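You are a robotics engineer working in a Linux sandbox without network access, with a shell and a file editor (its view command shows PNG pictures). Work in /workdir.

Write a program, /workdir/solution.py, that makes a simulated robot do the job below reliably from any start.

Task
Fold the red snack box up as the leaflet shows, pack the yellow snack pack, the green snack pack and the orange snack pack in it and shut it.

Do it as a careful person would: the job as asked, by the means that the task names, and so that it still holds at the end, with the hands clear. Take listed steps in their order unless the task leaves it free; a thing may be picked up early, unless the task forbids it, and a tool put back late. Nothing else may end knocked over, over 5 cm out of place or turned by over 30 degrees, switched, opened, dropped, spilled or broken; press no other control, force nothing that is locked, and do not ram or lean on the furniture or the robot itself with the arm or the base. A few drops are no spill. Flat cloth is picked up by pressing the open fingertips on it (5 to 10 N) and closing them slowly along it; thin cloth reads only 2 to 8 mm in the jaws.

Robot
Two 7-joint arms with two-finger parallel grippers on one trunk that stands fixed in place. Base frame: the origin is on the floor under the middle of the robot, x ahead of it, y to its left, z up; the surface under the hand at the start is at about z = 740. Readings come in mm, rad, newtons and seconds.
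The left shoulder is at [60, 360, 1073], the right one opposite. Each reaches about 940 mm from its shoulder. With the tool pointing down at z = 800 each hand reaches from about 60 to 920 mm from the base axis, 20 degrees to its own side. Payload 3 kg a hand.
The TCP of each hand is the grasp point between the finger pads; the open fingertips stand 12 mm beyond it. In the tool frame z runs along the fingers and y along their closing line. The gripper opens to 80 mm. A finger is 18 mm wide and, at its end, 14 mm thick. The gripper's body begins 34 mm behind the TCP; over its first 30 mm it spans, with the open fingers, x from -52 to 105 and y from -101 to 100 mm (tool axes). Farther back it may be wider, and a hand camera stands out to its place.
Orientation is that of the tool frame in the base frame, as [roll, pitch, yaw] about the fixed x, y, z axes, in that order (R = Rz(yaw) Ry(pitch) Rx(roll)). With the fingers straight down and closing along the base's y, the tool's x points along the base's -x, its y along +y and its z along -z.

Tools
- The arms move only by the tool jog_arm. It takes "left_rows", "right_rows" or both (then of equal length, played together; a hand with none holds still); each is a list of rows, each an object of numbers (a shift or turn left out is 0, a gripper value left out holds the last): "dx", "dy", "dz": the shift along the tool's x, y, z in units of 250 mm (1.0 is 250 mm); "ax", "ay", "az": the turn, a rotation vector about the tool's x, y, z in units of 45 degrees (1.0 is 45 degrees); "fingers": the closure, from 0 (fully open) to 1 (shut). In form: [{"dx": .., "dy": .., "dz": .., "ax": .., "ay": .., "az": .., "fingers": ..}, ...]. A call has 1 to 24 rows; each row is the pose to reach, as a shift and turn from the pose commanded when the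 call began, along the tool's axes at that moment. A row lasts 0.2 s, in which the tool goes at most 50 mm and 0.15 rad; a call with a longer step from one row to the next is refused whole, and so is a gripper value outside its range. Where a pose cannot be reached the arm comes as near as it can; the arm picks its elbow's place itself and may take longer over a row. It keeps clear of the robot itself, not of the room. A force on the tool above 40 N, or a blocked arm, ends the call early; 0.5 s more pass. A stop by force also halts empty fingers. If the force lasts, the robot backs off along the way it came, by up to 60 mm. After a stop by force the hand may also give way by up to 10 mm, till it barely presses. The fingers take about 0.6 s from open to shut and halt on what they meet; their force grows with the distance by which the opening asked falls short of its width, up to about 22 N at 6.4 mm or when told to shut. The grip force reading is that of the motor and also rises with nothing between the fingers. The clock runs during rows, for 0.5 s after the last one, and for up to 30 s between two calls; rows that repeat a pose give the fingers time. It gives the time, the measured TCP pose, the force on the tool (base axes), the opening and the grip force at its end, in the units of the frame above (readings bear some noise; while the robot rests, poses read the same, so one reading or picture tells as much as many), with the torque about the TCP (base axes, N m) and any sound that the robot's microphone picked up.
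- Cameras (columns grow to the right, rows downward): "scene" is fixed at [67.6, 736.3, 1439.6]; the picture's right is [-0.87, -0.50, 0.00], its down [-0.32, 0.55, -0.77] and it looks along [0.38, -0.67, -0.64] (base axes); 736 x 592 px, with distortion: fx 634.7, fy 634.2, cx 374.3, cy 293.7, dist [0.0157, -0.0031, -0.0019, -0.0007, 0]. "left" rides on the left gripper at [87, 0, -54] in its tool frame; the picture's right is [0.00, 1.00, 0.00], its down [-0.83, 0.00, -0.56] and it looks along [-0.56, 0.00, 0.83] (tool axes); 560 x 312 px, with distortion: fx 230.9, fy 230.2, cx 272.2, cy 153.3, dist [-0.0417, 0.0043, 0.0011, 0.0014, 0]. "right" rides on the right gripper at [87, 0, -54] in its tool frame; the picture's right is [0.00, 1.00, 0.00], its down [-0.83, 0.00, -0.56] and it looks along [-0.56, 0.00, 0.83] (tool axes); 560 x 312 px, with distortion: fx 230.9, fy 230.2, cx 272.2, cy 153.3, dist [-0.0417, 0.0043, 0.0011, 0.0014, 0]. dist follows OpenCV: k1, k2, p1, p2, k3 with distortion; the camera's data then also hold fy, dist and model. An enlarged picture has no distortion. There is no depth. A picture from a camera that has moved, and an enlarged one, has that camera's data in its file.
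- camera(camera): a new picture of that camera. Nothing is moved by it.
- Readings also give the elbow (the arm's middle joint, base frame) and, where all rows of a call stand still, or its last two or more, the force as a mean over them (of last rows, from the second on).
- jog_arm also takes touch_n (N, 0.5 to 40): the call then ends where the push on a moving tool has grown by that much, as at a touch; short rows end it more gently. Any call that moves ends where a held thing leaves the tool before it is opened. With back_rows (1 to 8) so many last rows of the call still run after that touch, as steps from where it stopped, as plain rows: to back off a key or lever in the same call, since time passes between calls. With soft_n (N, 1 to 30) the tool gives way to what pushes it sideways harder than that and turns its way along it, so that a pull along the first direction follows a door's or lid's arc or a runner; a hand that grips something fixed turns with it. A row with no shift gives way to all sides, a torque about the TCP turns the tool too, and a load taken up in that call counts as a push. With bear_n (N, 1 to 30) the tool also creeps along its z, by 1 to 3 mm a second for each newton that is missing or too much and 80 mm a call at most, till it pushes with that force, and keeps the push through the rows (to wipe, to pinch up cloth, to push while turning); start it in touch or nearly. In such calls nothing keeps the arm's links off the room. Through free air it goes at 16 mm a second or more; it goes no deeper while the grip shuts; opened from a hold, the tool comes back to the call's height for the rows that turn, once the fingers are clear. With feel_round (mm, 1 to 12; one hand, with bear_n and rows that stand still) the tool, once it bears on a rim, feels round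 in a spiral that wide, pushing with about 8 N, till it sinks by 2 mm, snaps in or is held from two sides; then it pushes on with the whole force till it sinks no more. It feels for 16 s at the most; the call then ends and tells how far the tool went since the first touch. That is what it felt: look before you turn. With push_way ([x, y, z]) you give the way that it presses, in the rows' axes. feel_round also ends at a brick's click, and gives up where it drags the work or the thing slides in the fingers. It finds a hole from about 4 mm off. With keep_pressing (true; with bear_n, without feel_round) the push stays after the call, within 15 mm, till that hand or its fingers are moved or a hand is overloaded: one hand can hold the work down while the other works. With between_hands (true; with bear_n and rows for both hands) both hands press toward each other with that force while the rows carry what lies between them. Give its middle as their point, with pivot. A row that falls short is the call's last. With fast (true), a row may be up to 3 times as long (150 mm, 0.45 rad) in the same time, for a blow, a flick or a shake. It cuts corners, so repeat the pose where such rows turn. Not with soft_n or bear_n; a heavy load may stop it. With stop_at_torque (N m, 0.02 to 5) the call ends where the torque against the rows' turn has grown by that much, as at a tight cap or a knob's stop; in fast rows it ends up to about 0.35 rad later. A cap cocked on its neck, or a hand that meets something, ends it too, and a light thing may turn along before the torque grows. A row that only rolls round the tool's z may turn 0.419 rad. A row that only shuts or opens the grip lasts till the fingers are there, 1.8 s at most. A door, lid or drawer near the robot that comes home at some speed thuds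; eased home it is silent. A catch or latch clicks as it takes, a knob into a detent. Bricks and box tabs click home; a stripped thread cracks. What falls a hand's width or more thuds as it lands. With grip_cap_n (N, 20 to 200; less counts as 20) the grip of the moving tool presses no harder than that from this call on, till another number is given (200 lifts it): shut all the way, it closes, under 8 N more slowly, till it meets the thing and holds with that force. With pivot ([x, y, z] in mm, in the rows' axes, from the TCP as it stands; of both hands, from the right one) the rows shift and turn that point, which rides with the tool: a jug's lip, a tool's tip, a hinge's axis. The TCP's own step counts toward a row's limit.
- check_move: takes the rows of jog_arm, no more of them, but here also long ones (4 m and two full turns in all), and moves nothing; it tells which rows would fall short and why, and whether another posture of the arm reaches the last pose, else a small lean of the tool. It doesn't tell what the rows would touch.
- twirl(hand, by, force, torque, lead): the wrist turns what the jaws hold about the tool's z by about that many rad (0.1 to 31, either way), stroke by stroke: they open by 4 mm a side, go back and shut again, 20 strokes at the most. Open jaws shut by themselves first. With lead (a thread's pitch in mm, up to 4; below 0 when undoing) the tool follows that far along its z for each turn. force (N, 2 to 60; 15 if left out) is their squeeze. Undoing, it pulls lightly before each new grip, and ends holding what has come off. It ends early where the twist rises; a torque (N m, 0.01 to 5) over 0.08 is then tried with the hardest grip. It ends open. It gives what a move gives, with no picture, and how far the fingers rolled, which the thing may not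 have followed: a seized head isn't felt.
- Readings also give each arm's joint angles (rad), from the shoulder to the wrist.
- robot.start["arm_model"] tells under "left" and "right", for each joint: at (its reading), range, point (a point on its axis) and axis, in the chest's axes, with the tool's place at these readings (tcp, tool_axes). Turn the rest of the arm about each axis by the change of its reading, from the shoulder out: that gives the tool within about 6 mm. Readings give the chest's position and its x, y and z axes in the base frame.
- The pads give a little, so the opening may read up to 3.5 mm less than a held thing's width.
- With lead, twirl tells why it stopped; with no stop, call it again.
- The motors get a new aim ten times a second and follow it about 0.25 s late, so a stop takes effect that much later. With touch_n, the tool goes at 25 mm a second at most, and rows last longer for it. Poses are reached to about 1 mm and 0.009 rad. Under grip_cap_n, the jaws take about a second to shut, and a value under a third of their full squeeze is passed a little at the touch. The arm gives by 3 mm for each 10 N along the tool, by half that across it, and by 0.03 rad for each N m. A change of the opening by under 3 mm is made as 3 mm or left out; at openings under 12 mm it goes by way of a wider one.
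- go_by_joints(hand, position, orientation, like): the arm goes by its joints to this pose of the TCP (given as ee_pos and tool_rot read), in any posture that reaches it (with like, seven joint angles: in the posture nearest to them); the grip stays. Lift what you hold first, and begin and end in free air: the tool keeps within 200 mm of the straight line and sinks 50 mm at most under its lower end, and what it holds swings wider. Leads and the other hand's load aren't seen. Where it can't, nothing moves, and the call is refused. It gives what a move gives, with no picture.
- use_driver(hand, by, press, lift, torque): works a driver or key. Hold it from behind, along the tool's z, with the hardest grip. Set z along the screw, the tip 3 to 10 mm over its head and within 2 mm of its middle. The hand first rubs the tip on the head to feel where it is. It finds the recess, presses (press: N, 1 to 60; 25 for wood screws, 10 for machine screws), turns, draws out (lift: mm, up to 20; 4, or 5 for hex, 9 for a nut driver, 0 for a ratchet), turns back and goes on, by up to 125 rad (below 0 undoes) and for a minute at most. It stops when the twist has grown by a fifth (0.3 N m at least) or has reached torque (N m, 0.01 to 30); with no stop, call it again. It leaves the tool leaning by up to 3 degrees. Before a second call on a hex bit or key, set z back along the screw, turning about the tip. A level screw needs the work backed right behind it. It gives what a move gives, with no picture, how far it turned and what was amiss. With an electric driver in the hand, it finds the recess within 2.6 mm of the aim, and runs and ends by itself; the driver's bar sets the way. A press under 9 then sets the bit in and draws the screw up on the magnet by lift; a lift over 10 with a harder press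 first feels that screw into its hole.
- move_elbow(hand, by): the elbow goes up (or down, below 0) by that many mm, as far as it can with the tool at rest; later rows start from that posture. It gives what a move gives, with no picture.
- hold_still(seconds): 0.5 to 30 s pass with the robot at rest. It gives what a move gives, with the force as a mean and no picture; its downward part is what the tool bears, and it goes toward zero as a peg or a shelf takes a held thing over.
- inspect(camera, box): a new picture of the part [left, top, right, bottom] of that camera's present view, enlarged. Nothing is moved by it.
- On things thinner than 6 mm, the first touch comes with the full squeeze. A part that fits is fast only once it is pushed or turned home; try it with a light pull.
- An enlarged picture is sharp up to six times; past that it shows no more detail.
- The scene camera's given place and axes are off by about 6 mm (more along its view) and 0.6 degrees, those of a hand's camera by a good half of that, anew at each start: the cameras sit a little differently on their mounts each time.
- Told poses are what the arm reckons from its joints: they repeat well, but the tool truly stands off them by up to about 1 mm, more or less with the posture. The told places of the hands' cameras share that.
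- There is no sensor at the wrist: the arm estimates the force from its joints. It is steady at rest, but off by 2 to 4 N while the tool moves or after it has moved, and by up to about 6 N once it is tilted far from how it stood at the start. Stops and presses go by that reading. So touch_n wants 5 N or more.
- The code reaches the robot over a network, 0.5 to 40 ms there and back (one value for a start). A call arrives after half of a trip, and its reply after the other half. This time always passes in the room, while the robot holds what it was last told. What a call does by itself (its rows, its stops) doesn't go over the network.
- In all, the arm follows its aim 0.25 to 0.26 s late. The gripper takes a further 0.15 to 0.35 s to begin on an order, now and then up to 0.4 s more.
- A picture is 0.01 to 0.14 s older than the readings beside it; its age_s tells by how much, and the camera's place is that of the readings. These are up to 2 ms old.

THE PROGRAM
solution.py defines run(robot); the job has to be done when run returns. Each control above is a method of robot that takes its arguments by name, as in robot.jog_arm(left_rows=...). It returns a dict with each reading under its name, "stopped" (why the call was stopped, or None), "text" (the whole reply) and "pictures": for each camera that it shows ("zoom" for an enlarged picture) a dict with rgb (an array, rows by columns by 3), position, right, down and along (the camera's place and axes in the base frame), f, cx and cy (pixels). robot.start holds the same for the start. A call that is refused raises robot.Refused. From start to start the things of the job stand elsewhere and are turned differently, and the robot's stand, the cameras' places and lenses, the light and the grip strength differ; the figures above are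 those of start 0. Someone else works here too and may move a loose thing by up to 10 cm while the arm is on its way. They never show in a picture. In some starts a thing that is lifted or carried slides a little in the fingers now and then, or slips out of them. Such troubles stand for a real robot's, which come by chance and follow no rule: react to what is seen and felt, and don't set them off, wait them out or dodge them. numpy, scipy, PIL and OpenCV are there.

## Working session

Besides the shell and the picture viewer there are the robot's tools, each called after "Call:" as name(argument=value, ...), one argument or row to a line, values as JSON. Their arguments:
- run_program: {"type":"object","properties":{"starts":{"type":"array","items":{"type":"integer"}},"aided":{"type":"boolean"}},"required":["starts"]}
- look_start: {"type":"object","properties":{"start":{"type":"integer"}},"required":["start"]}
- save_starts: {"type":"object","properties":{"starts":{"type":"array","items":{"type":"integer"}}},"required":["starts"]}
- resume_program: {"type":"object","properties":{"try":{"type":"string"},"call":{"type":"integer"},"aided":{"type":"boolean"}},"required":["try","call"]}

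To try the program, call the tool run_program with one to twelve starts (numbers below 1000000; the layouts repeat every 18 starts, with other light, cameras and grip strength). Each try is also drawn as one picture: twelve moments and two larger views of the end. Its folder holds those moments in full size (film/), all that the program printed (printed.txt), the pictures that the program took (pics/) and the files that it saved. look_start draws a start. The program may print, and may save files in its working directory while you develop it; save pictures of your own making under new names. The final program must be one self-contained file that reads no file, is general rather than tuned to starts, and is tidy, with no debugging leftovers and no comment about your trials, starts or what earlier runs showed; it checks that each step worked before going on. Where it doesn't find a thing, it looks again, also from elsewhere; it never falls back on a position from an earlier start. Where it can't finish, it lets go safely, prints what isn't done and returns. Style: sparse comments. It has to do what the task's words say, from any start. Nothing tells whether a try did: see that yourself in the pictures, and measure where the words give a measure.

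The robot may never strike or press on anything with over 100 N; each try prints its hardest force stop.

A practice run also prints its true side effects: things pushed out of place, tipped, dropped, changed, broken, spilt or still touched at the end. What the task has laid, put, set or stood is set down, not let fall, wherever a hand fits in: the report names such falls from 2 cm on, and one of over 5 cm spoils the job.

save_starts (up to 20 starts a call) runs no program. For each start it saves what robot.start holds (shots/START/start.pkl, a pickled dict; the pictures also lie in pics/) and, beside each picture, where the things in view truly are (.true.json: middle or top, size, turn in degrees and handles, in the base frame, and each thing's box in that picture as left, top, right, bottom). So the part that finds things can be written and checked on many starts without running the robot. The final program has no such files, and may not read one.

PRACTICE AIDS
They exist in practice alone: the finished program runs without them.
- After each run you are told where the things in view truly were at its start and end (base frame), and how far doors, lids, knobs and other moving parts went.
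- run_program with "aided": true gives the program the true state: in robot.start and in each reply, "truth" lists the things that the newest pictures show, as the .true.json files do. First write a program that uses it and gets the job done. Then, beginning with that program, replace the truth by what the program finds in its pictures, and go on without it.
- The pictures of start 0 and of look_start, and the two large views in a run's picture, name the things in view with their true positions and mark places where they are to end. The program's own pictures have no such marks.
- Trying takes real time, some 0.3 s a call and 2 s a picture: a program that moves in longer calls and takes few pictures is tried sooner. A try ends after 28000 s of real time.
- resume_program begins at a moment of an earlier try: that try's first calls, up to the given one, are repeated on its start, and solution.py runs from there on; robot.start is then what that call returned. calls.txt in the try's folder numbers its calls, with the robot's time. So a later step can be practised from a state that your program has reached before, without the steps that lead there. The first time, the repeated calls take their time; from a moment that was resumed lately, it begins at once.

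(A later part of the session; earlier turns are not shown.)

```bash
cd /workdir/dev && cat lib.py job.py
```

```text
"""Folds the snack box, packs it and shuts it.

Places on the box are (u, v, z) in mm from the middle of its base: u away from the robot,
v towards the lid, z up from the board. Angles are in degrees.
"""
from contextlib import suppress

import cv2
import numpy as np
from scipy.ndimage import map_coordinates
from scipy.optimize import least_squares
from scipy.spatial.transform import Rotation as Rot

Z = np.array([0.0, 0.0, 1.0])
DOWN = np.diag([-1.0, 1.0, -1.0])
HANDS = ("left", "right")
MID_YAW = {"left": -80.0, "right": 80.0}
SHOULDER = {"left": (60, 360), "right": (60, -360)}
TIP = np.array([0.0, 0.0, 12.0])
HOLD_N = 20


def vec(*a):
    return np.array(a, float)


def turn(axis, deg):
    axis = np.asarray(axis, float)
    return Rot.from_rotvec(axis / np.linalg.norm(axis) * np.radians(deg)).as_matrix()


def cs(deg):
    return np.cos(np.radians(deg)), np.sin(np.radians(deg))


def wrap(deg, mid=0.0, period=360.0):
    return (deg - mid + period / 2) % period - period / 2 + mid


def attitude(yaw, lean=(0, 0)):
    """Fingers down, turned by yaw, the wrist leaning by `lean` degrees towards x and y."""
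    return Rot.from_rotvec(np.radians([-lean[1], lean[0], 0])).as_matrix() @ turn(Z, yaw) @ DOWN


def yaw_lean(R, hand):
    up = -R[:, 2]
    s = np.hypot(up[0], up[1])
    lean = up[:2] / max(s, 1e-9) * np.degrees(np.arctan2(s, up[2]))
    M = Rot.from_rotvec(np.radians([lean[1], -lean[0], 0])).as_matrix() @ R @ DOWN
    return vec(wrap(np.degrees(np.arctan2(M[1, 0], M[0, 0])), MID_YAW[hand]), *lean)


def apart(a, b):
    return np.linalg.norm(a[0] - b[0]) + 100 * np.linalg.norm(a[1] - b[1])


class Frame:
    """A level frame in the room."""

    def __init__(self, origin, yaw):
        self.o, self.yaw, self.R = np.array(origin, float), float(yaw), turn(Z, yaw)

    def world(self, p):
        return self.o + np.asarray(p, float) @ self.R.T

    def local(self, p):
        return (np.asarray(p, float) - self.o) @ self.R

    def sub(self, origin, yaw):
        return Frame(self.world(origin), self.yaw + yaw)

    def pose(self, p, yaw=0, lean=(0, 0), gap=None, tip=TIP):
        """The tool pose that puts the tool's point `tip` at p."""
        R = self.R @ attitude(yaw, lean)
        return self.world(p) - R @ np.asarray(tip, float), R, gap


ROOM = Frame((0, 0, 0), 0)
PARK = {"left": ROOM.pose((430, 510, 1000), -60), "right": ROOM.pose((440, -360, 1000), 60)}


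class Trouble(Exception):
    """A step that did not go as it should."""


class Bot:
    """Moves the hands through poses (place, turn, gap between the fingers)."""

    def __init__(self, robot):
        self.robot = robot
        self.now = dict(robot.start)
        self.cmd = {h: self.pose(h) for h in HANDS}
        self.mounts = {h: np.zeros(6) for h in HANDS}
        self.holder = None
        self.clicked = False

    def call(self, tool, **args):
        try:
            self.now.update(getattr(self.robot, tool)(**args))
        except self.robot.Refused as why:
            raise Trouble(f"{tool} was refused: {why}") from None
        self.clicked |= "click" in self.now["text"].partition("heard")[2]

    def pose(self, h):
        return np.array(self.now[h + "_ee_pos"], float), Rot.from_euler("xyz", self.now[h + "_tool_rot"]).as_matrix()

    def point(self, h, tip=TIP):
        p, R = self.pose(h)
        return p + R @ np.asarray(tip, float)

    def opening(self, h):
        return self.now[h + "_opening"]

    def sync(self, h):
        self.cmd[h] = self.pose(h)

    def rows(self, h, poses):
        p0, R0 = self.cmd[h]
        out = []
        for p, R, gap in poses:
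            shift = R0.T @ (p - p0) / 250
            spin = Rot.from_matrix(R0.T @ R).as_rotvec() / (np.pi / 4)
            row = dict(zip(("dx", "dy", "dz", "ax", "ay", "az"), map(float, (*shift, *spin))))
            if gap is not None:
                row["fingers"] = float(np.clip(1 - gap / 80, 0, 1))
            out.append(row)
        return out

    def path(self, h, way, step):
        p0, R0 = self.cmd[h]
        a0 = yaw_lean(R0, h)
        out = []
        for p, R, gap in way:
            a = yaw_lean(R, h)
            n = int(max(1, np.ceil(np.linalg.norm(p - p0) / step), np.ceil(np.linalg.norm(a - a0) / 7.5)))
            for k in np.arange(1, n + 1) / n:
                ak = a0 + (a - a0) * k
                out.append((p0 + (p - p0) * k, attitude(ak[0], ak[1:]), gap))
            p0, a0 = p, a
        return out

    def go(self, ways, step=40.0, carry=False, **opts):
        """Plays each hand's way; tells whether a touch ended it."""
        paths = {h: self.path(h, w, step) for h, w in ways.items()}
        n = max(len(v) for v in paths.values())
        paths = {h: v + [v[-1]] * (n - len(v)) for h, v in paths.items()}
        holder = None if self.holder in ways else self.holder
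        i = jolts = 0
        while i < n:
            part = {h: v[i:i + 24] for h, v in paths.items()}
            self.call("jog_arm", **{h + "_rows": self.rows(h, v) for h, v in part.items()}, **opts)
            self.trace(part, opts)
            stop = self.now["stopped"] or ""
            if not stop and "out of reach" not in self.now["text"]:
                self.cmd.update({h: v[-1][:2] for h, v in part.items()})
                i += 24
                continue
            for h in paths:
                self.sync(h)
            if holder and "limit" in stop:
                # Any stop by force ends the push of the hand that holds the card down.
                self.bear(holder, HOLD_N, keep_pressing=True)
            lost, jolted = "held thing left" in stop, "limit" in stop and f"({holder} hand)" in stop
            jolts += jolted
            if lost and not carry or jolted and jolts <= 3:
                i += max(1, min(int(np.argmin([apart(pose, self.cmd[h]) for pose in v])) for h, v in part.items()))
            elif stop and "touch_n" in opts and not (lost or jolted):
                return True
            else:
                raise Trouble(stop or "out of reach")
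        return False

    def move(self, h, way, step=40.0, **opts):
        return self.go({h: way}, step, **opts)

    def shifted(self, h, by=0, gap=None):
        return self.cmd[h][0] + np.asarray(by, float), self.cmd[h][1], gap

    def shift(self, h, by, step=40.0, gap=None, **opts):
        return self.move(h, [self.shifted(h, by, gap)], step, **opts)

    def grip(self, h, gap):
        self.move(h, [self.shifted(h, gap=gap)] * 3)
        return self.opening(h)

    def ease_grip(self, h, force):
        """Lessens the squeeze of shut fingers."""
        full = max(self.now[h + "_grasp_force"], force)
        self.grip(h, self.opening(h) - 6.4 * force / full)

    def touch(self, h, depth, force=6):
        return self.shift(h, -depth * Z, 1.0, touch_n=force)

    def bear(self, h, force, rows=5, **opts):
        self.move(h, [self.shifted(h)] * rows, bear_n=force, push_way=list(self.cmd[h][1].T @ -Z), **opts)

    def release(self, h, height=70):
        """Lifts a hand off what it bears on; bearing has moved its commanded pose."""
        if h == self.holder:
            self.holder = None
        self.move(h, [self.shifted(h, 12 * Z), self.shifted(h, height * Z)])
        self.sync(h)

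    def wait(self, seconds):
        self.call("hold_still", seconds=seconds)

    def swing(self, h, pose, out=0.0):
        """Goes by the joints, to a posture with the elbow over the line from the shoulder to the wrist,
        or leaning `out` (rad): that turns the bulge of the forearm away from the other arm."""
        p, R, _ = pose
        x, y = (p - 210 * R[:, 2])[:2] - SHOULDER[h]
        sense = -1 if h == "left" else 1
        bearing = np.arctan2(y, x)
        like = vec(sense * bearing, 0.2, 0, 2.3, 0, 0.7, sense * (bearing - np.radians(yaw_lean(R, h)[0])))
        if out:
            twist = np.interp(np.hypot(x, y), (330, 450, 600), (2.1, 1.5, 0.8))
            like += (-twist, out - 0.2, twist, 0.2, -1.3 * out, 0, 0.9 * out)
        orientation = Rot.from_matrix(R).as_euler("xyz")
        self.call("go_by_joints", hand=h, position=list(p), orientation=list(orientation), like=list(like))
        self.sync(h)

    def fly(self, h, pose, out=0.0):
        """Goes to a pose high over the table and opens the fingers."""
        if apart(self.cmd[h], pose) > 10:
            p = self.cmd[h][0]
            if p[2] < 890:
                onward = vec(*(pose[0] - p)[:2] / 3, 930 - p[2])
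                self.move(h, [self.shifted(h, max(0, 850 - p[2]) * Z), self.shifted(h, onward)])
            self.swing(h, pose, out)
            if self.opening(h) < 78:
                self.grip(h, 80)

    def park(self, h):
        self.fly(h, PARK[h])

    def look(self, h):
        self.call("camera", camera=h)
        return View(h, self.now["pictures"][h], self.pose(h), self.opening(h), self.mounts[h])


# ---------------------------------------------------------------- the job

TRIES = 6
PLACE = ("x", "y", "yaw")
SIDES = ("near side", "far side")
EARS = {(su, sv): f"{END[su]} {wall} ear" for su in END for sv, wall in ((-1, "front"), (1, "back"))}
# distance, yaw and lean of the hands' looks at the box
LOOKS = {"left": ((320, 0, (22, 0)), (420, 0, (20, 0)), (340, -90, (0, -15))),
         "right": ((320, 90, (0, 15)), (400, 90, (0, 0)), (340, 180, (-15, 0)))}
# the same for the flat blank and for the packs, each after the v that is looked at
SURVEY = (("left", -40, 320, 0, (22, 0)), ("left", 200, 320, 0, (14, 0)), ("left", 0, 300, -90, (0, -15)),
          ("left", 40, 320, -180, (0, 0)), ("right", -40, 320, 90, (0, 15)), ("right", -200, 320, 180, (-15, 0)),
          ("right", -90, 300, 90, (0, 0)))
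SEARCH = ((-290, 350, 90, (0, 20)), (-290, 380, 180, (-15, 0)), (-260, 350, 90, (0, 0)), (-420, 380, 90, (0, 15)),
          (0, 380, 90, (0, 15)))


def handy(x):
    """The greatest y at which the right hand has easy reach over the whole tray."""
    return np.interp(x, (500, 600), (150, 70))


class Job:
    def __init__(self, robot):
        self.b = Bot(robot)
        self.box = {"x": 500.0, "y": 100.0, "z": TABLE + BOARD[2], "yaw": 0.0}
        self.board = None
        self.packs = {}

    @property
    def F(self):
        return frame_of(self.box)

    def views(self, hand, target, *looks):
        """A view of the target for each look (distance, yaw, lean) that the arm can take."""
        self.b.park("left" if hand == "right" else "right")
        for look in looks:
            with suppress(Trouble):
                self.b.fly(hand, aim(target, *look))
                yield self.b.look(hand)

    def fit(self, view, panels=(), or_else=()):
        # Till the survey is made, a free height takes up the camera's error.
        free = PLACE + panels + (() if self.board else ("z",))
        fits = [fit_box([view], {**self.box, **dict(zip(panels, angles))}, free) for angles in ((), *or_else)]
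        if max(share for _, share in fits) < 0.88:
            fits += [fit_box([view], search_box(view, state, panels), free) for state, _ in fits]
        fits[1:] = [fit for fit in fits[1:] if all(-15 < fit[0][name] < 135 or "ear" in name for name in panels)]
        state, share = min(fits, key=lambda fit: view.mismatch(fit[0]) + 2000 * (fit is not fits[0]))
        seen(self, view, state, share, panels)
        if share > 0.8:
            self.box = {**state, "z": self.box["z"]}
        return share > 0.8

    def see(self, *panels, hand="left", v=40, first=0, or_else=()):
        """Brings the box's place and the angles of these panels up to date; or_else lists other angles to expect."""
        for look in (LOOKS[hand] * 2)[first:]:
            before = self.F
            for view in self.views(hand, before.world((0, v, 0)), look):
                if self.fit(view, panels, or_else) and np.linalg.norm(self.F.o - before.o) < 40:
                    return view
        raise Trouble("the box is not to be made out")

    def let_go(self):
        """Frees the hands; one that holds the card down does so till the other is clear."""
        b = self.b
        if b.holder:
            with suppress(Trouble):
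                b.bear(b.holder, 15, keep_pressing=True)
        for h in sorted(HANDS, key=lambda h: h == b.holder):
            if b.pose(h)[0][2] < 900:
                if h != b.holder:
                    with suppress(Trouble):
                        if b.opening(h) > 1.2:
                            b.grip(h, min(80, b.opening(h) + 45))
                        b.shift(h, -45 * b.cmd[h][1][:, 2], 15)
                try:
                    b.release(h)
                except Trouble:
                    with suppress(Trouble):
                        b.shift(h, vec(20, np.sign(SHOULDER[h][1]) * 60, 40), 20)
                        b.release(h)

    def repeat(self, what, act, done, whole=False):
        """Acts until `done` finds the step done. With `whole`, one that got done by a mishap is done over once."""
        for left in reversed(range(TRIES)):
            mishap = False
            try:
                act()
            except Trouble as why:
                print(f"{what}: {why}"); fail(self)
                self.let_go()
                mishap = True
            if done():
                if not (mishap and whole and left):
                    return
                whole = False
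        raise Trouble(f"could not {what}")

    def survey(self):
        """Finds the blank and the board. The flat blank, seen from many sides, also shows how the cameras sit."""
        for target in ((500, 150), (500, -20), (620, 150), (440, 300)):
            overview = list(self.views("left", vec(*target, self.box["z"]), (430, 0, (12, 0))))
            if any(map(self.fit, overview)):
                break
        self.see()
        self.box["z"] = feel_board(self.b, self.F)
        for _ in range(3):
            views = [view for hand, v, *look in SURVEY for view in self.views(hand, self.F.world((0, v, 0)), look)]
            state, share = fit_box(views, self.box, PLACE, HANDS); seen(self, views[-1], state, share, ()); print(self.b.mounts)
            contrast, board = find_board(overview + views, self.F.o)
            if share > 0.9 and contrast > 0.45:
                self.box, self.board = state, board; rep(self, "board")
                return
            self.see()
        raise Trouble("the blank on its board is not to be made out")

    def spot(self, name, views):
        """Goes through the views until one shows the whole pack; tells whether it was seen at all."""
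        self.packs.pop(name, None)
        best = 0
        for view, centre, reach in views:
            for other in PACKS:
                P, score = find_pack(view, other, centre, reach)
                if other == name and score > best:
                    self.packs[name], best = P, score
                elif other != name and P and (score == 1 or other not in self.packs):
                    self.packs[other] = P
            rep(self, "packs")
            if best == 1:
                break
        return best > 0

    def search(self, name):
        places = [(self.F.world((0, v, 0)), look) for v, *look in SEARCH]
        views = ((view, at, 320) for at, look in places for view in self.views("right", at, look))
        if name not in self.packs and not self.spot(name, views):
            raise Trouble(f"the {name} pack is not to be found")
        return self.packs[name]

    def close_in(self, name):
        """Brings the right hand over a pack; returns the pack's frame as seen from there."""
        for _ in range(3):
            P = self.search(name)
            leans = ((0, 0), (0, 22 if P.o[1] < 50 else -15), (22 if P.o[0] < 470 else -22, 0))
            looks = [(230, wrap(P.yaw, 90, 180), lean) for lean in leans]
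            if self.spot(name, ((view, P.o, 200) for view in self.views("right", P.o, *looks))):
                return self.packs[name]
        raise Trouble(f"the {name} pack is not to be made out")

    def work_place(self, room, lane=0):
        """A place for the box that is clear of the leaflet and in easy reach, with the packs `room` before its middle
        and `lane` more where a finger has to come down."""
        self.packs.clear()
        u, v, _ = self.board.local(np.vstack([self.search(name).world(PACK_RIM) for name in PACKS])).T
        near = np.clip(392 - self.board.o[0], -70, -48)
        least = (v + room + lane * (np.abs(u - near) < 45)).max()
        liked = self.board.local((self.box["x"], min(self.box["y"], handy(self.board.o[0] + near)), 0))[1]
        return self.board.sub((near, max(least, min(liked, -20)), 0), 0)

    def place_blank(self):
        goal = self.work_place(212, 34); print("goal", goal.o, goal.yaw)

        def drag():
            u, v, _ = goal.local(self.F.o)
            clear = goal.sub((0, max(v, 0), 0), 0)
            drag_blank(self.b, [self.F, clear.sub((u, 0, 0), self.F.yaw - goal.yaw), clear, goal])
            self.box.update(x=goal.o[0], y=goal.o[1], yaw=goal.yaw)

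        def there():
            self.see()
            u, v, _ = goal.local(self.F.o)
            return abs(u) < 10 and -5 < v < 20 and abs(self.F.yaw - goal.yaw) < 4

        if not there():
            self.repeat("draw the blank clear", drag, there)

    def stand_up(self, su, kind, v, hinge, width, least):
        name = f"{END[su]} {kind}"
        loose = (EARS[su, -1], EARS[su, 1]) if kind == "side" else ()

        def upright():
            self.box.update({name: 85, **dict.fromkeys(loose, -30)})
            self.see(name, *loose, v=max(v, 0) + 20, or_else=[(0, 0, 0)])
            return self.box[name] > least

        self.repeat(f"stand the {name} up", lambda: fold_lengthwise(self.b, self.F, su, v, hinge, width), upright)

    def fold_sides(self):
        for su in END:
            self.stand_up(su, "side", -30, 86.5, 48.5, 78)

    def see_ears(self, names):
        self.box.update(dict.fromkeys(names, 90))
        for k in (0, 2, 1):
            view = self.see(*SIDES, v=0, first=k)
            angles = {name: ear_angle(view, self.box, name) for name in names}
            self.box.update({name: angle or -30 for name, angle in angles.items()}); rep(self, "ears")
            names = [name for name in names if angles[name] is None]
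            if not names:
                return

    def fold_ears(self):
        shares = {"right": [(-1, -1), (1, -1)], "left": [(1, 1)]}
        in_reach = np.linalg.norm(self.F.world((-66, 125, 0))[:2] - SHOULDER["right"]) < 812
        shares["right" if in_reach else "left"].append((-1, 1))
        self.box.update(dict.fromkeys(EARS.values(), -30))
        for h, corners in shares.items():
            def due():
                return [(*corner, self.box[EARS[corner]]) for corner in corners if self.box[EARS[corner]] < 78]

            def turned():
                self.see_ears([EARS[corner] for corner in corners])
                return not due()

            self.repeat("turn the ears in", lambda: fold_ears(self.b, h, self.F, self.board, due()), turned)

    def fold_front(self):
        def locked():
            self.box.update(front=90, rim=90, inner=90)
            self.see("front", "rim", "inner", v=0, or_else=((0, 0, 0), (45, 40, 0), (52, 55, 40)))
            return self.b.clicked and self.box["front"] > 82 and self.box["rim"] + self.box["inner"] > 150

        def lock():
            if self.box.get("front", 90) < 28:
                # It has stayed low: a pack may have come to lie in the way.
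                self.place_blank()
            if not self.b.clicked or self.box["front"] < 82:
                fold_front(self.b, self.F, self.box.get("front", 0))
            if locked():
                seat_front(self.b, self.F)

        self.repeat("lock the front wall", lock, locked, whole=True)

    def fetch(self, name):
        """Grips a pack; one that is hemmed in, or gives no hold where it lies, is drawn free first."""
        missed = None
        for _ in range(3):
            P = self.close_in(name)
            walls = self.F.world(TRAY_RIM)
            obstacles = np.vstack([Q.world(PACK_RIM) for Q in self.packs.values() if Q is not P] + [walls])
            room, offset, gap = plan_grip(P, obstacles)
            if room <= -2:
                # It may lie on top of the others.
                room, offset, gap = plan_grip(P, walls)
            print("offset", offset, gap, round(room, 1)); tp(self)
            if room > -2 and not (missed and np.linalg.norm(P.o - missed.o) < 12):
                on_board = (np.abs(self.board.local(P.o)[:2]) < vec(*BOARD[:2]) / 2).all()
                if grip_pack(self.b, P, offset, gap, 0 if on_board else -BOARD[2]):
                    return P, offset
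                missed = P
            else:
                ends = {s: P.sub((0, 40 * s, 0), 0) for s in (-1, 1)}
                merit = {s: (plan_grip(Q, obstacles)[0], -np.linalg.norm(Q.o - self.F.o)) for s, Q in ends.items()}
                draw_pack(self.b, P, max(merit, key=merit.get), self.F, self.board)
                missed = None
        raise Trouble("the fingers get no hold")

    def stow(self, name, v, goal):
        def carry():
            carry_pack(self.b, *self.fetch(name), self.F, v)

        def place():
            return self.F.local(self.packs[name].o)

        def lies_inside():
            views = ((self.see(hand="right", v=0, first=k), self.F.o + 3 * Z, 150) for k in range(3))
            return (self.spot(name, views) and abs(place()[0]) < 11 and -51 < place()[1] < 75
                    and abs(wrap(self.packs[name].yaw - self.F.yaw, 0, 180)) < 12)

        self.repeat(f"pack the {name} pack", carry, lies_inside, whole=True)
        self.repeat(f"push the {name} pack home", lambda: push_pack(self.b, self.F, place()[1], goal),
                    lambda: lies_inside() and place()[1] < goal + 10)

    def fold_back(self):
        """Creases the back wall, then lays the lid open again to make room for the packs and the wings."""
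        def rise(*expected):
            self.box.update(back=expected[0], lid=0, flap=0)
            self.see("back", "lid", "flap", v=150, or_else=[(a, 0, 0) for a in expected[1:]])
            return raised(self.box)

        self.move_tray(*self.work_place(150).o[:2])
        self.repeat("fold the back wall", lambda: fold_back(self.b, self.F, raised(self.box)),
                    lambda: rise(35, 15, 0) > 24)
        self.repeat("lay the lid open", lambda: lay_open(self.b, self.F, raised(self.box)),
                    lambda: rise(3, 18, 35) < 6)

    def pack(self):
        for name, v, goal in zip(PACKS, (26, 26, 60), (-44, 0, 44)):
            self.stow(name, v, goal)

    def move_tray(self, x, y):
        goal = Frame((x, y, self.box["z"]), self.board.yaw)

        def draw():
            draw_tray(self.b, self.F, goal)
            self.box.update(x=x, y=y, yaw=goal.yaw)

        def there():
            self.see(v=150)
            return np.linalg.norm(self.F.o - goal.o) < 15

        if np.linalg.norm(self.F.o - goal.o) > 15:
            self.repeat("draw the tray into reach", draw, there)

    def fold_lid(self):
        x, y, _ = self.board.o
        self.move_tray(x - 70, max(y - 265, -80))
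        for su in END:
            self.stand_up(su, "wing", 205, 82, 39, 85)

        def creased():
            self.box["flap"] = 70
            self.see("flap", v=230, or_else=[(0,)])
            return self.box["flap"] > 58

        self.repeat("crease the flap", lambda: crease_flap(self.b, self.F), creased)
        if self.box["x"] < 420:
            self.move_tray(min(x + 10, 460), self.box["y"])

    def shut(self):
        def close():
            a = raised(self.box)
            if a < 20:
                lift_lid(self.b, self.F, a)
                a = 15
            else:
                a = min(a - 4, 135)
                reach_lid(self.b, self.F, a)
            if a < 58:
                crease_back(self.b, self.F, a)
                a = 64
            close_lid(self.b, self.F, a)

        def closed():
            self.box.update(back=88, lid=92, flap=88)
            self.see("back", "lid", "flap", v=0, first=1, or_else=((0, 0, 70), (30, 5, 70), (45, 45, 70), (85, 50, 70)))
            return self.box["back"] + self.box["lid"] > 175

        self.repeat("shut the lid", close, closed)


def run(robot):
    job = Job(robot)
    steps = [("find the blank", job.survey), ("draw the blank clear", job.place_blank),
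             ("fold the sides", job.fold_sides), ("fold the ears", job.fold_ears),
             ("lock the front wall", job.fold_front), ("fold the back wall", job.fold_back),
             ("pack the snacks", job.pack), ("fold the wings and the flap", job.fold_lid), ("shut the lid", job.shut)]
    steps = resume(job, steps)
    try:
        while steps:
            mark(job, steps[0][0])
            steps[0][1]()
            steps.pop(0)
    except Exception as why:
        print(f"Stopped: {why}. Not done: {', '.join(name for name, _ in steps)}.")
    try:
        job.let_go()
        for h in HANDS:
            job.b.park(h)
    except Trouble as why:
        print(f"The hands are not parked: {why}")
    finish(job)
```

```bash
cd /workdir/dev && cat lid.py dbg.py fz.py v17.py v16.py; cat /tmp/lg.sh; /tmp/lg.sh 100_start11 | tail -40
```

```text
# ---------------------------------------------------------------- shutting

LID_U = 43


def on_lid(wall, lid, s, out=0.0):
    """(v, z) of the point s along the lid from its hinge and `out` off its middle plane."""
    c, n = cs(wall + lid)
    return vec(91.8, 1.5) + 49 * vec(*cs(wall)) + s * vec(c, n) + out * vec(n, -c)


def bend(a):
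    """The back wall's and the lid's angles when the lid is pushed up to a."""
    wall = min(90, a - min(a / 2, 9))
    return wall, a - wall


def raised(state):
    """By how much the lid's end is raised about the back wall's hinge."""
    v, z = on_lid(state.get("back", 0), state.get("lid", 0), 173) - (91.8, 1.5)
    return max(0, wrap(np.degrees(np.arctan2(z, v)), 90))


def lid_finger(F, a, off=0.0, flap=0):
    """The left hand, open, with its rear finger under the end of the lid, which is raised by a.
    `flap` is the length that a flap adds while it is still flat."""
    lean = np.interp(a, (15, 25, 60, 112, 135, 155, 180), (55, 62, 62, 62, 66, 53, 24))
    s = np.interp(a, (55, 100), (158, 146))
    if lean > 180 - a:
        return F.pose((LID_U, *on_lid(*bend(a), s - 14, 1.5)), 0, (0, lean), 80, (0, 54, 12))
    p = on_lid(*bend(a), 174.5 + flap, 1.5) - (174.5 - s) * vec(*cs(max(a, 90 - lean))) + off * vec(*cs(-lean))
    return F.pose((LID_U, *p), 0, (0, lean), 80, (0, 40, 12))


def fold_back(b, F, start):
    """Folds the back wall up by the flat lid, which is raised by `start`, and lets it spring back."""
    def tipped(a):
        return F.pose((-35, -92.8, 0), 0, (0, -a), tip=(0, -4.8, 38))

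    def under(a):
        return lid_finger(F, a, flap=36)

    first = max(15, start - 8)
    p, R, gap = under(first)
    b.fly("left", F.pose((LID_U, 400, 130 + 3 * start), 0, (0, 30)))
    pinch_front(b, F, -35); st(b, "anchor", "right", F)
    # Tipping the tray raises the lid's end to where the jaws can take it in.
    b.move("right", [tipped(a) for a in np.linspace(0, max(0, 14.5 - 0.8 * start), 6)]); st(b, "tilted", "right", F); tp2(b, F)
    try:
        b.move("left", [(p + F.R @ vec(0, 65, 0), R, gap), (p, R, gap)], 20); st(b, "in", "left", F, (0, 40, 12)); tp2(b, F)
    finally:
        b.move("right", [tipped(0)], 4); st(b, "lowered", "right", F); tp2(b, F)
    b.move("left", [under(a) for a in np.linspace(first, 106, 24)]); st(b, "up R%s" % b.force("right"), "left", F, (0, 40, 12)); tp2(b, F)
    b.wait(1)
    b.move("left", [under(a) for a in range(100, 29, -5)]); st(b, "back", "left", F, (0, 40, 12)); tp2(b, F)
    b.shift("left", F.R @ vec(0, 55, 30)); st(b, "out", "left", F, (0, 40, 12)); tp2(b, F)
    b.shift("left", 110 * Z)
    free_front(b); st(b, "freed"); tp2(b, F)


def lay_open(b, F, start):
    """Presses the lid, which is raised by `start`, flat again."""
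    def over(a, above=0):
        return F.pose((LID_U, 91.8 + 200 * cs(a)[0], 4 + above + 200 * cs(a)[1]), gap=0, tip=(0, 14, 12))

    b.fly("left", over(start, 110))
    pinch_front(b, F, -35)
    b.move("left", [over(start, 30)])
    b.move("left", [over(a) for a in np.linspace(start, 0.5, 14)], 15); st(b, "flat R%s" % b.force("right"), "left", F); tp2(b, F)
    b.wait(3)
    b.shift("left", 130 * Z, 15); st(b, "let up", "left", F); tp2(b, F)
    free_front(b); st(b, "freed"); tp2(b, F)


def lift_lid(b, F, start):
    """The right hand lifts the lid by a wing, so that the left gets a finger under it."""
    def wing(a, height=22, gap=0):
        return F.pose((-81.5, *on_lid(*bend(a), 95, -height)), 90, (0, -12 - a), gap)

    b.go({"right": [wing(start, 110, 22)], "left": [F.pose((LID_U, 400, 110 + 4 * start), 0, (0, 30), 80)]})
    for h in HANDS:
        b.swing(h, b.shifted(h))
    b.move("right", [wing(start, 50, 22)])
    b.move("right", [wing(start, 22, 22)], 10)
    b.grip("right", 0); st(b, "pinched %.1f" % b.opening("right"), "right", F)
    b.move("right", [wing(a) for a in np.linspace(start, 15, 8)[1:]]); st(b, "lifted %.1f" % b.opening("right"), "right", F)
    if not 1.2 < b.opening("right") < 5:
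        raise Trouble("the wing isn't between the fingers")
    p, R, gap = lid_finger(F, 15, 7)
    b.move("left", [(p + F.R @ vec(0, 40, 10), R, gap), (p, R, gap)], 25)
    b.move("left", [lid_finger(F, 15.3)], 3); st(b, "under", "left", F, (0, 40, 12))
    b.grip("right", 20)
    b.move("right", [wing(15, 80, 20)], 25); st(b, "let go")


def reach_lid(b, F, a):
    """Brings the left hand behind a lid that stands up by more than a."""
    p, R, gap = lid_finger(F, a)
    b.fly("left", F.pose((LID_U, 400, 280), 0, (0, 30)))
    b.move("left", [(p - 70 * R[:, 2] + 50 * Z, R, gap), (p - 70 * R[:, 2], R, gap)])
    b.move("left", [(p, R, gap)], 12); st(b, "reached %.0f" % a, "left", F, (0, 40, 12))


def crease_back(b, F, start):
    pinch_front(b, F, -35); st(b, "anchored")
    b.move("left", [lid_finger(F, a) for a in np.arange(start + 2, 62, 3)]); st(b, "60", "left", F, (0, 40, 12))
    b.move("left", [lid_finger(F, a) for a in np.linspace(64, 112, 15)]); st(b, "112", "left", F, (0, 40, 12))
    b.wait(3)
    b.move("left", [lid_finger(F, a) for a in np.linspace(108, 62, 12)]); st(b, "62", "left", F, (0, 40, 12))
    free_front(b); st(b, "free")


def straddle(F, lid, back=0.0, wall=True):
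    """The left hand with its front finger on the lid and its rear one behind the back wall."""
    e = 90 - lid
    depth = (on_lid(90, lid, 0, 1.5) - (93.3, 38)) @ vec(*cs(e))[::-1]
    tilt = np.degrees(np.arcsin(depth / 80))
    p = vec(93.3, 38) + 80 * vec(-cs(e + tilt)[0], cs(e + tilt)[1]) + back * vec(cs(e)[0], -cs(e)[1])
    return F.pose((LID_U, *p), 0, (0, e + (tilt if wall else -2)), 80, (0, -40, 12))


def close_lid(b, F, start):
    """The left hand brings the lid down; the right keeps the box from sliding, then steers the flap in."""
    def guide(v, z, lean=20):
        return F.pose((0, v, z), 90, (0, -lean), 80, (-9, 0, 12))

    def steer(lid):
        return guide(np.interp(lid, (68, 76, 79, 83), (-72, -75, -75, -78)), np.interp(lid, (68, 76), (84, 61)))

    def slide(k):
        return F.pose((LID_U, *on_lid(90, 45 + 17 * k, 132 - 72 * k, 1.5)), 0, (0, 66 - 38 * k), 80, (0, 54, 12))

    b.move("right", [guide(-110, 90), guide(-104, 47, 42)])
    b.move("right", [guide(-93.5, 47, 42)], 5); st(b, "stop", "right", F, (-9, 0, 12))
    b.move("left", [lid_finger(F, a) for a in np.linspace(start, 135, 20)]); st(b, "135", "left", F, (0, 54, 12))
    b.move("left", [slide(k) for k in np.linspace(0.1, 1, 10)]); st(b, "slid", "left", F, (0, 54, 12))
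    b.move("left", [straddle(F, 62, -78, False), straddle(F, 66, 12, False)], 10); st(b, "slid 2", "left", F, (0, -40, 12))
    b.move("left", [straddle(F, 67, 12), straddle(F, 68)], 4); st(b, "straddle", "left", F, (0, -40, 12))
    b.move("right", [guide(-112, 52, 42), guide(-112, 90), guide(-100, 90)], 20)
    b.move("right", [guide(-88, 89), guide(-72, 84)], 3); st(b, "flap in", "right", F, (-9, 0, 12))
    for angles in (range(69, 77), range(77, 84)):
        b.go({"left": [straddle(F, a) for a in angles], "right": [steer(a) for a in angles]}); st(b, "tuck", "right", F, (-9, 0, 12))
    b.move("right", [guide(-100, 63), guide(-130, 110)], 15); st(b, "away")
    b.move("left", [straddle(F, a) for a in range(84, 94)]); st(b, "home", "left", F, (0, -40, 12))
    b.shift("left", F.R @ vec(0, 1, 8), 2); st(b, "8 up")
    b.shift("left", F.R @ vec(0, 10, 25), 4); st(b, "33 up")
    b.shift("left", F.R @ vec(0, 120, 100)); st(b, "left off")

SHORT = {"left side": "nS", "right side": "fS", "left front ear": "nFE", "right front ear": "fFE", "left back ear": "nBE", "right back ear": "fBE",
         "front wall": "FW", "wall top": "WT", "inner wall": "IW", "back wall": "BW", "lid": "LID", "left lid wing": "nW", "right lid wing": "fW", "lid flap": "FL"}


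import builtins
def print(*a, **k):
    if "file" in k: return builtins.print(*a, **k)
    with open("log.txt", "a") as f: builtins.print(*a, file=f)
    t = " ".join(map(str, a))
    if t.startswith(("Stopped", "The hands", "FAIL", "end t")) or "limit" in t and t.startswith("   !") or (": " in t[:45] and not t.startswith((" ", "{"))): builtins.print(t[:150])


def _trace(self, part, opts):
    self.ncall = getattr(self, "ncall", 0) + 1
    t = self.now["text"]
    head = t[:t.find("t: ")].strip() if not t.startswith("t: ") else ""
    tail = [l for l in t.split("\n") if not l.startswith(("t:", "left_", "right_", "chest", "left joints", "right joints"))]
    msg = " ".join(l for l in tail if not l.startswith("stops so far"))
    if "bear_n" in opts and not self.now["stopped"]: msg = t[t.find("heard"):].split("\n")[0] if "heard" in t else ""
    if "held thing left" in msg and len(msg) < 125: msg = "(left tool)"
    E = self.__dict__.setdefault("E", {})
    with open("joints.txt", "a") as f:
        for h in part: f.write("%.1f %s %s\n" % (self.now["t"], h, " ".join("%.3f" % x for x in (*self.now[h + "_joint angles"], *self.now[h + "_elbow"], *self.pose(h)[0], *yaw_lean(self.pose(h)[1], h)))))
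    for h in HANDS:
        e = np.array(self.now[h + "_elbow"]); p = self.pose(h)[0]
        sh = vec(60, 360 if h == "left" else -360, 1073); w = p - 210 * self.pose(h)[1][:, 2]
        ax = (w - sh) / np.linalg.norm(w - sh); r = e - sh - ax * ((e - sh) @ ax); up = Z - ax * ax[2]
        sw = np.degrees(np.arctan2(np.cross(up, r) @ ax, up @ r)) * (-1 if h == "left" else 1)
        if abs(sw) > 40 and abs(sw - E.get(h, 0)) > 10:
            print("   elbow t=%.0f %s swing %.0f at %s" % (self.now["t"], h, sw, e.round())); E[h] = sw
    if "heard" in t: print("   HEARD", t[t.find("heard"):].split("\n")[0]); msg = msg.replace("heard", "")
    if "passed its limit" in msg: msg = msg[:msg.find("(the read")] + " L%s R%s" % (self.force("left"), self.force("right"))
    if msg and msg != "(left tool)" and "click" not in msg and not ("touch_n" in opts and "as much as was asked" in msg and len(msg) < 175):
        print("   ! t=%.1f" % self.now["t"], msg[:260])
    for h, v in part.items():
        e = self.pose(h)[0] - v[-1][0]
        if not self.now["stopped"] and np.linalg.norm(e) > 16:
            print("   ! t=%.1f" % self.now["t"], h, "off by", e, "F", self.force(h))
Bot.trace = _trace


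def truth(b):
    T = b.__dict__.setdefault("T", {})
    b.fresh = set()
    for t in b.now.get("truth") or []:
        n = t["name"].replace("red snack box ", "").replace("order box ", "").replace("red snack ", "").replace(" snack pack", "")
        T[n] = t; b.fresh.add(n)
    return T


def true_frame(b):
    t = truth(b)["box"]
    return Frame((t["centre"][0], t["centre"][1], 752), t["yaw"])


GAPS = True
def st(b, tag, h=None, F=None, tip=TIP):
    T = truth(b); L0 = b.__dict__.setdefault('L0', {})
    s = "%s t=%.0f" % (tag, b.now["t"])
    if h:
        s += " %s F%s" % ((F or ROOM).local(b.point(h, tip)), b.force(h))
        if GAPS: s += " gap %.1f/%.0fN" % (b.opening(h), b.now[h + "_grasp_force"])
    if "box" in T:
        s += " box %d,%d,%d y%d t%d" % (*T["box"]["centre"], T["box"]["yaw"], T["box"]["tilt"])
    s += " " + " ".join("%s=%.0f" % (SHORT[n], T[n]["now"]) for n in SHORT if n in b.fresh and (abs(T[n]["now"] - L0.get(n, 0)) > 1.5 or tag == "end"))
    L0.update({n: T[n]["now"] for n in SHORT if n in b.fresh and abs(T[n]["now"] - L0.get(n, 0)) > 1.5})
    if "lid" in b.fresh and "back wall" not in b.fresh and "box" in T:
        p = true_frame(b).local(T["lid"]["centre"]); L = T["lid"]["now"]
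        s += " bw~%.0f" % (np.degrees(np.arctan2(p[2] - 1.5, p[1] - 91.8) - np.arctan2(86.5 * cs(L)[1], 49 + 86.5 * cs(L)[0])))
    print(s)


def snap(b, at=None, size=200, cam="scene"):
    if at is None:
        b.now.update(b.robot.camera(camera=cam))
        return b.now["pictures"][cam]
    if not hasattr(b, "scene"):
        b.scene = b.robot.start.get("pictures", {}).get("scene") or snap(b)
    c = b.scene
    d = np.asarray(at, float) - c["position"]
    z = d @ c["along"]
    u, v = c["cx"] + c["f"] * (d @ c["right"]) / z, c["cy"] + c["f"] * (d @ c["down"]) / z
    r = c["f"] * size / z
    box = [max(0, u - r), max(0, v - 0.8 * r), min(736, u + r), min(592, v + 0.8 * r)]
    b.now.update(b.robot.inspect(camera="scene", box=[int(x) for x in box]))
    return b.now["pictures"]["zoom"]


from scipy.spatial import cKDTree


def _box(x, y, z, s=7):
    g = [np.linspace(a, c, max(2, int((c - a) / s) + 1)) for a, c in (x, y, z)]
    P = np.stack(np.meshgrid(*g, indexing="ij"), -1)
    m = np.ones(P.shape[:3], bool); m[1:-1, 1:-1, 1:-1] = False
    return P[m]


_a = np.radians(np.arange(0, 360, 10))
_BODY = np.vstack([_box((-30, 30), (-101, 101), (-100, -34)), _box((-52, -30), (-25, 25), (-100, -34)), _box((30, 115), (-22, 22), (-90, -45))] +
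                  [np.c_[55 * np.cos(_a), 55 * np.sin(_a), np.full(36, z)] for z in range(-270, -100, 10)])


def hand_points(p, R, gap):
    f = [_box((-9, 9), sorted((s * gap / 2, s * (gap / 2 + w))), z, 5) for s in (-1, 1) for w, z in ((14, (-8, 12)), (25, (-34, -20)))]
    return p + np.vstack([_BODY] + f) @ R.T


def _clear(self, part):
    worst = (1e9, 0)
    n = len(next(iter(part.values())))
    for k in sorted(set(range(0, n, 3)) | {n - 1}):
        P = []
        for h in HANDS:
            p, R, g = part[h][k] if h in part else (*self.pose(h), None)
            P.append((p, R, self.now[h + "_opening"] if g is None else g))
        if np.linalg.norm(P[0][0] - P[1][0]) > 400: continue
        d = cKDTree(hand_points(*P[0])).query(hand_points(*P[1]), distance_upper_bound=40)[0].min()
        worst = min(worst, (d, k))
    if worst[0] < 6: print("   HANDS %.0f mm apart, row %d, t=%.1f" % (*worst, self.now["t"]))


def _trace2(self, part, opts):
    _trace(self, part, opts); _clear(self, part)
Bot.trace = _trace2


def tag(b, name):
    pass


np.set_printoptions(precision=1, suppress=True)
Bot.force = lambda self, h: np.array(self.now[h + "_ft_force"], float)
_call = Bot.call
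def _call2(self, tool, **a):
    self.n = getattr(self, "n", 0) + 1
    _call(self, tool, **a); truth(self)
Bot.call = _call2
import pickle, copy
LOG = []
_look = Bot.look
def _look2(self, h):
    v = _look(self, h)
    LOG.append(dict(hand=h, cam=v.c, pose=self.pose(h), gap=self.opening(h), mount=self.mounts[h].copy(), truth=copy.deepcopy(truth(self)), n=self.n, stage=getattr(self, "stage", "")))
    return v
Bot.look = _look2
NAMES = {n.replace("left", "near").replace("right", "far").replace("lid wing", "wing").replace("lid flap", "flap").replace("front wall", "front").replace("wall top", "rim").replace("inner wall", "inner").replace("back wall", "back"): n for n in SHORT}


def seen(job, view, state, share, panels):
    b = job.b; T = truth(b)
    LOG[-1].update(before=dict(job.box), state=dict(state), share=share, panels=panels)
    s = "SEE#%d %s share %.2f at %.1f %.1f %.1f" % (len(LOG) - 1, view.hand[0], share, state["x"], state["y"], state["yaw"])
    if "box" in T:
        s += " err %.1f %.1f %.1f" % (state["x"] - T["box"]["centre"][0], state["y"] - T["box"]["centre"][1], state["yaw"] - T["box"]["yaw"])
    print(s, " ".join("%s=%.0f(%s)" % (SHORT[NAMES[n]], state[n], "%.0f" % T[NAMES[n]]["now"] if NAMES[n] in T else "?") for n in panels))


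def rep(job, what):
    T = truth(job.b)
    if what == "board":
        t = T.get("board"); print("board", job.board.o, job.board.yaw, t and (t["centre"], t["yaw"]))
    elif what == "ears":
        print("EARS", " ".join("%s=%.0f(%.0f)" % (SHORT[NAMES[n]], job.box[n], T[NAMES[n]]["now"] if NAMES[n] in T else -999) for n in EARS.values()))
    else:
        print("PACKS#%d" % (len(LOG) - 1), " | ".join("%s %s" % (n[0], job.F.local(P.o)[:2].round()) + (" err %s %.0f" % ((P.o - T[n]["centre"])[:2].round(), wrap(P.yaw - T[n]["yaw"], 0, 180)) if n in T else "") for n, P in job.packs.items()))


def fail(job):
    st(job.b, "FAIL call %d" % job.b.n); snap(job.b, job.F.world((0, 50, 40)), 260)


def mark(job, name):
    b = job.b; b.stage = name
    print("=== %s call %d t=%.0f" % (name, getattr(b, "n", 0), b.now["t"]))
    print("#STATE", repr(dict(step=name, box={k: round(float(v), 2) for k, v in job.box.items()}, mounts={h: m.round(3).tolist() for h, m in b.mounts.items()},
                          board=job.board and (job.board.o.round(1).tolist(), job.board.yaw), packs={n: (P.o.round(1).tolist(), round(P.yaw, 1)) for n, P in job.packs.items()})), file=open("states.txt", "a"))


RESUME = None
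def resume(job, steps):
    if RESUME:
        job.box = dict(RESUME["box"]); job.board = Frame(*RESUME["board"]); job.packs = {n: Frame(*p) for n, p in RESUME["packs"].items()}
        for h in HANDS: job.b.mounts[h][:] = RESUME["mounts"][h]
        steps = steps[[n for n, _ in steps].index(RESUME["step"]):]
    if PRE: steps = [("pre", lambda: PRE(job))] + steps
    return steps[:[n for n, _ in steps].index(UNTIL) + 1] if UNTIL else steps
UNTIL = PRE = None


def finish(job):
    snap(job.b, job.F.world((0, 0, 30)), 170); st(job.b, "end")
    pickle.dump(LOG, open("views.pkl", "wb"))


FAULTS = []
_st = st
def st(b, tag, *a):
    _st(b, tag, *a)
    if FAULTS and tag.startswith(FAULTS[0]):
        raise Trouble("injected at " + FAULTS.pop(0))


def tp(job):
    T = truth(job.b)
    print("   true", " | ".join("%s %s y%d t%d" % (n[0], job.F.local(T[n]["centre"]).round(), T[n]["yaw"], T[n]["tilt"]) for n in PACKS if n in T))


DROPS = []
_carry = carry_pack
def carry_pack(b, P, offset, F, v):
    drop = DROPS and DROPS.pop(0)
    if drop:
        b.move("right", [b.shifted("right", 70 * Z), F.pose((*drop[:2], 72), drop[2])], 25)
        b.grip("right", 60)
        raise Trouble("injected drop at %s" % (drop,))
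    _carry(b, P, offset, F, v)


def tp2(b, F):
    T = truth(b)
    print("      ", " | ".join("%s %s" % (SHORT[n], F.local(T[n]["centre"])[1:].round()) for n in ("back wall", "lid", "lid flap") if n in b.fresh))

_go = Bot.go
def _gofz(self, ways, step=40.0, carry=False, **opts):
    if not hasattr(self, "rng"):
        self.rng = np.random.default_rng(SEED + int(self.robot.start["pictures"]["scene"]["rgb"].sum()) % 100000); self.lastf = -1e9
    paths = {h: self.path(h, w, step) for h, w in ways.items()}
    import traceback
    names = [f.name + ":%d" % f.lineno for f in traceback.extract_stack()[:-1] if f.name not in ("move", "<lambda>", "repeat", "shift", "run")]
    low = [i for v in paths.values() for i, p in enumerate(v) if p[0][2] < 830 or any(k in names[-1] for k in ("lid", "back"))]
    if low and self.stage != "find the blank" and self.now["t"] > self.lastf + GAP and not any(k in n for n in names for k in ("let_go", "fly", "release")) and self.rng.random() < P_FAULT:
        self.lastf = self.now["t"]; k = int(self.rng.choice(low)) + 1
        if _go(self, {h: v[:k] for h, v in paths.items()}, 60, carry, **opts):
            return True
        for h in ways: self.sync(h)
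        raise Trouble("FZ %s row %d/%d" % (" ".join(names[-2:]), k, len(paths[h])))
    return _go(self, ways, step, carry, **opts)
Bot.go = _gofz
def fail(job):
    _st(job.b, "fail call %d" % job.b.n); snap(job.b, job.F.world((0, 50, 40)), 260)
SEED, GAP, P_FAULT = 2, 70, 0.05
import pickle,sys,glob,collections
exec(open('lib.py').read()); exec(open('/tmp/see_old.py').read()); old=ear_angle
exec(open('see.py').read())
N={'near front ear':'left front ear','far front ear':'right front ear'}
def one(d):
    global AS
    out=[]
    for i,e in enumerate(pickle.load(open(d,'rb'))):
        if e['stage']!='fold the ears' or 'state' not in e: continue
        v=View(e['hand'],e['cam'],e['pose'],e['gap'],e['mount']); st=e['state']
        for n,t in N.items():
            AS=[]; a=ear_angle(v,st,n); o=old(v,st,n)
            out.append('%s%s(s%s)'%(a, '' if a==o and a and abs(a-e['truth'][t]['now'])<9 else '[old %s true %.0f]'%(o,e['truth'][t]['now']),AS and AS[0]))
    return d[8:-10]+' '+' '.join(out)
from multiprocessing import Pool
with Pool(2) as p: print(*p.map(one,sorted(glob.glob('../runs/0[789][369]_*/views.pkl')+glob.glob('../runs/064_*/views.pkl'))),sep='\n')
import pickle,sys,glob
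for f in ('lib.py','see.py'): exec(open(f).read())
np.set_printoptions(precision=2,suppress=True,linewidth=200)
L=pickle.load(open('../runs/099_start13/views.pkl','rb'))
ims=[]
for i in (17,19,20,21,22):
    e=L[i]; v=View(e['hand'],e['cam'],e['pose'],e['gap'],e['mount']); st=e['state']; name='near front ear'
    print(i,[ (a,v.mismatch({**st,name:a})-v.mismatch({**st,name:90})) for a in (-45,-30,-15,0,15,30,45)])
    u,w=np.abs(RIMS[name]).T; top,angles=(u>132)&(w>97),np.arange(-10,141,2)
    edges=[box_faces({**st,name:a},v.eye()[0])[list(PANELS).index(name)][top] for a in angles]
    r=np.array([sample(v.redness,v.pixels(x)).mean() for x in edges]); print(' '.join('%d:%.2f'%x for x in zip(angles[::2],r[::2])))
    c=v.pixels(edges[30]).mean(0).astype(int); im=np.pad(v.rgb,((200,200),(200,200),(0,0)))[c[1]+50:c[1]+350,c[0]+50:c[0]+350]; ims.append(im)
cv2.imwrite('/tmp/m.png',np.hstack(ims[:3])[:,:,::-1])
#!/bin/bash
sed -E 's/ t=[0-9]+//; s/ y-?[0-9]+ t[0-9]+//; s/ +/ /g; s/\.[0-9]//g; s/\[ /[/g' /workdir/runs/$1*/log.txt | cut -c1-130
 HANDS 5 mm apart, row 0,
down9 [-10. -78 7] F[4. 2 1] gap 31/4N box 399,176,754 nFE=90
hover [15 130 5] F[0 -1 -0] gap 80/0N box 399,176,754 
pinch [-11 -81 10] F[2 0 3. ] gap 9/38N box 398,184,754 WT=79 IW=102
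eased 16 box 397,176,754 
 HEARD heard: click, click
palm [-11 -88 8] F[0. -3 18] gap 9/16N box 397,177,753 
released box 397,177,753 IW=99
SEE#22 l share 02 at 397 177 -0 err 0 0 0 FW=88(90) WT=88(80) IW=90(99)
seat [-44. -80 51] F[2 0 16] gap 0/30N box 397,177,753 WT=87 IW=92
seat [45 -81 52. ] F[-0 -0 14] gap 0/31N box 397,177,753 
SEE#23 l share 02 at 397 177 -0 err 0 0 0 FW=89(89) WT=89(87) IW=90(92)
=== fold the back wall call 270
PACKS#24 y [143. -348.] err [3. 3.] -1 | g [53. -306.] err [1. 1.] 0 | o [-53. -355.] err [0. 3.] -0
pinched 9 [-0 -88 26. ] F[2 0 0] gap 9/39N box 398,178,754 
drawn box 392,151,754 
SEE#25 l share 01 at 392 151 -0 err 0 0 -0 
anchor [-34 -88 25] F[2 1 1] gap 9/39N box 392,151,754 IW=94
tilted [-34 -95 25] F[1 2 3] gap 9/38N box 392,148,776 
 FL [324. 88.]
in [43 330 51] F[1 -1 0] gap 80/0N box 392,148,776 bw~29
 LID [219. 70.] | FL [324. 89.]
lowered [-34 -88 25] F[1 -0 0] gap 9/40N box 392,152,754 LID=7 bw~9
 LID [225. 31.] | FL [327. 58.]
up R[0 -0 2] [42 42 225. ] F[1 -2 1] gap 80/0N box 392,152,754 LID=15 bw~91
 LID [67. 134.] | FL [37. 236.]
back [42 304 114] F[0 -4 -1] gap 80/0N box 392,151,754 LID=1 bw~34
 LID [203. 78.] | FL [289. 141.]
out [42 361 144] F[1 -3 -0] gap 80/0N box 392,152,754 bw~34
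 LID [203. 78.] | FL [290. 140.]
freed box 392,152,753 
 FL [290. 140.]
SEE#26 l share 07 at 393 153 -0 err 1 1 -0 BW=35(34) LID=1(1) FL=2(1)
SEE#27 l share 09 at 392 153 -0 err 0 1 -0 BW=35(34) LID=1(1) FL=-4(1)
SEE#28 l share 00 at 391 153 -0 err -0 1 -0 BW=35(34) LID=0(1) FL=0(1)
SEE#29 l share 08 at 392 153 -0 err 0 1 -0 BW=35(34) LID=1(1) FL=1(1)
SEE#30 l share 07 at 391 153 -0 err -0 1 -0 BW=35(34) LID=1(1) FL=-4(1)
SEE#31 l share 00 at 392 152 -0 err 0 0 -0 BW=35(34) LID=0(1) FL=0(1)
Stopped: the box is not to be made out. Not done: fold the back wall, pack the snacks, fold the wings and the flap, shut the lid.
end box 392,152,753 nS=90 fS=90 nBE=89 fBE=89 BW=34 LID=1 nW=0 fW=0 FL=1
```

```bash
cd /workdir/dev && /tmp/lg.sh 100_start8 | tail -30; ls ../runs/100_start11 ../runs/100_start11/pics | tail -20
```

```text
SEE#65 l share 03 at 419 -77 -0 err -0 -0 -0 FL=75(74)
pinched 9 [1 -87 25] F[0 0 -0] gap 9/37N box 421,-76,754 
drawn box 461,-76,753 
SEE#66 l share 01 at 461 -75 -0 err 0 0 -0 
=== shut the lid call 599
pinched 2 [-81 235 26. ] F[0 -0 -3] gap 2/37N box 461,-76,753 nW=90
lifted 2 [-81 227. 54] F[-1 1 -2] gap 2/37N box 462,-76,753 BW=8 LID=5
under [43 296 43] F[1 2. -0] gap 80/0N box 461,-77,755 
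let go box 460,-77,753 BW=11 LID=3
anchored box 460,-75,754 IW=95 bw~12
60 [42 206 173] F[0 0 1] gap 80/0N box 460,-75,754 LID=7 bw~52
112 [42 39 187] F[-0 1 1] gap 80/0N box 460,-75,754 LID=21 bw~91
62 [42 197 179] F[0 -0 1] gap 80/0N box 460,-75,754 LID=9 bw~53
free box 460,-75,753 bw~53
stop [0 -92 47] F[0 -2 -5] gap 79/0N box 460,-75,753 bw~53
135 [42 0. 146. ] F[0 2. 2] gap 79/0N box 460,-75,753 LID=44 bw~90
slid [42 40 81] F[0 0 1] gap 80/0N box 460,-74,753 LID=61 bw~90
slid 2 [42 37 78] F[1 -1 4] gap 80/0N box 460,-74,753 BW=90 LID=65
straddle [42 25 80] F[0. 2 0] gap 80/0N box 461,-75,753 
flap in [-0 -71 84] F[1 -3 -2] gap 79/0N box 461,-76,753 FL=109
tuck [-0 -75. 60] F[1 -1 -1] gap 79/0N box 461,-75,753 LID=75 FL=108
shut the lid: FZ close:1319 close_lid:979 row 7/7
fail call 629 box 461,-75,753 LID=81 FL=105
SEE#67 l share 04 at 460 -72 -0 err -0 2 0 BW=55(69) LID=40(45) FL=75(75)
SEE#68 l share 07 at 460 -74 -0 err -0 0 0 BW=57(69) LID=37(45) FL=78(75)
SEE#69 l share 04 at 460 -74 -0 err -0 1 0 BW=53(69) LID=43(45) FL=33(75)
SEE#70 l share 06 at 461 -74 -1 err 0 0 -0 BW=55(69) LID=40(45) FL=116(75)
SEE#71 l share 07 at 460 -75 -0 err -0 -0 0 BW=56(69) LID=38(45) FL=77(75)
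Stopped: the box is not to be made out. Not done: shut the lid.
end box 461,-75,753 nS=92 fS=91 nFE=90 fFE=90 FW=89 WT=85 IW=94 LID=45 nW=91 fW=95 FL=75 bw~50
321_left.json
321_left.png
324_right.json
324_right.png
335_left.json
335_left.png
354_left.json
354_left.png
356_left.json
356_left.png
358_left.json
358_left.png
361_left.json
361_left.png
363_left.json
363_left.png
365_left.json
365_left.png
367_zoom.json
367_zoom.png
```

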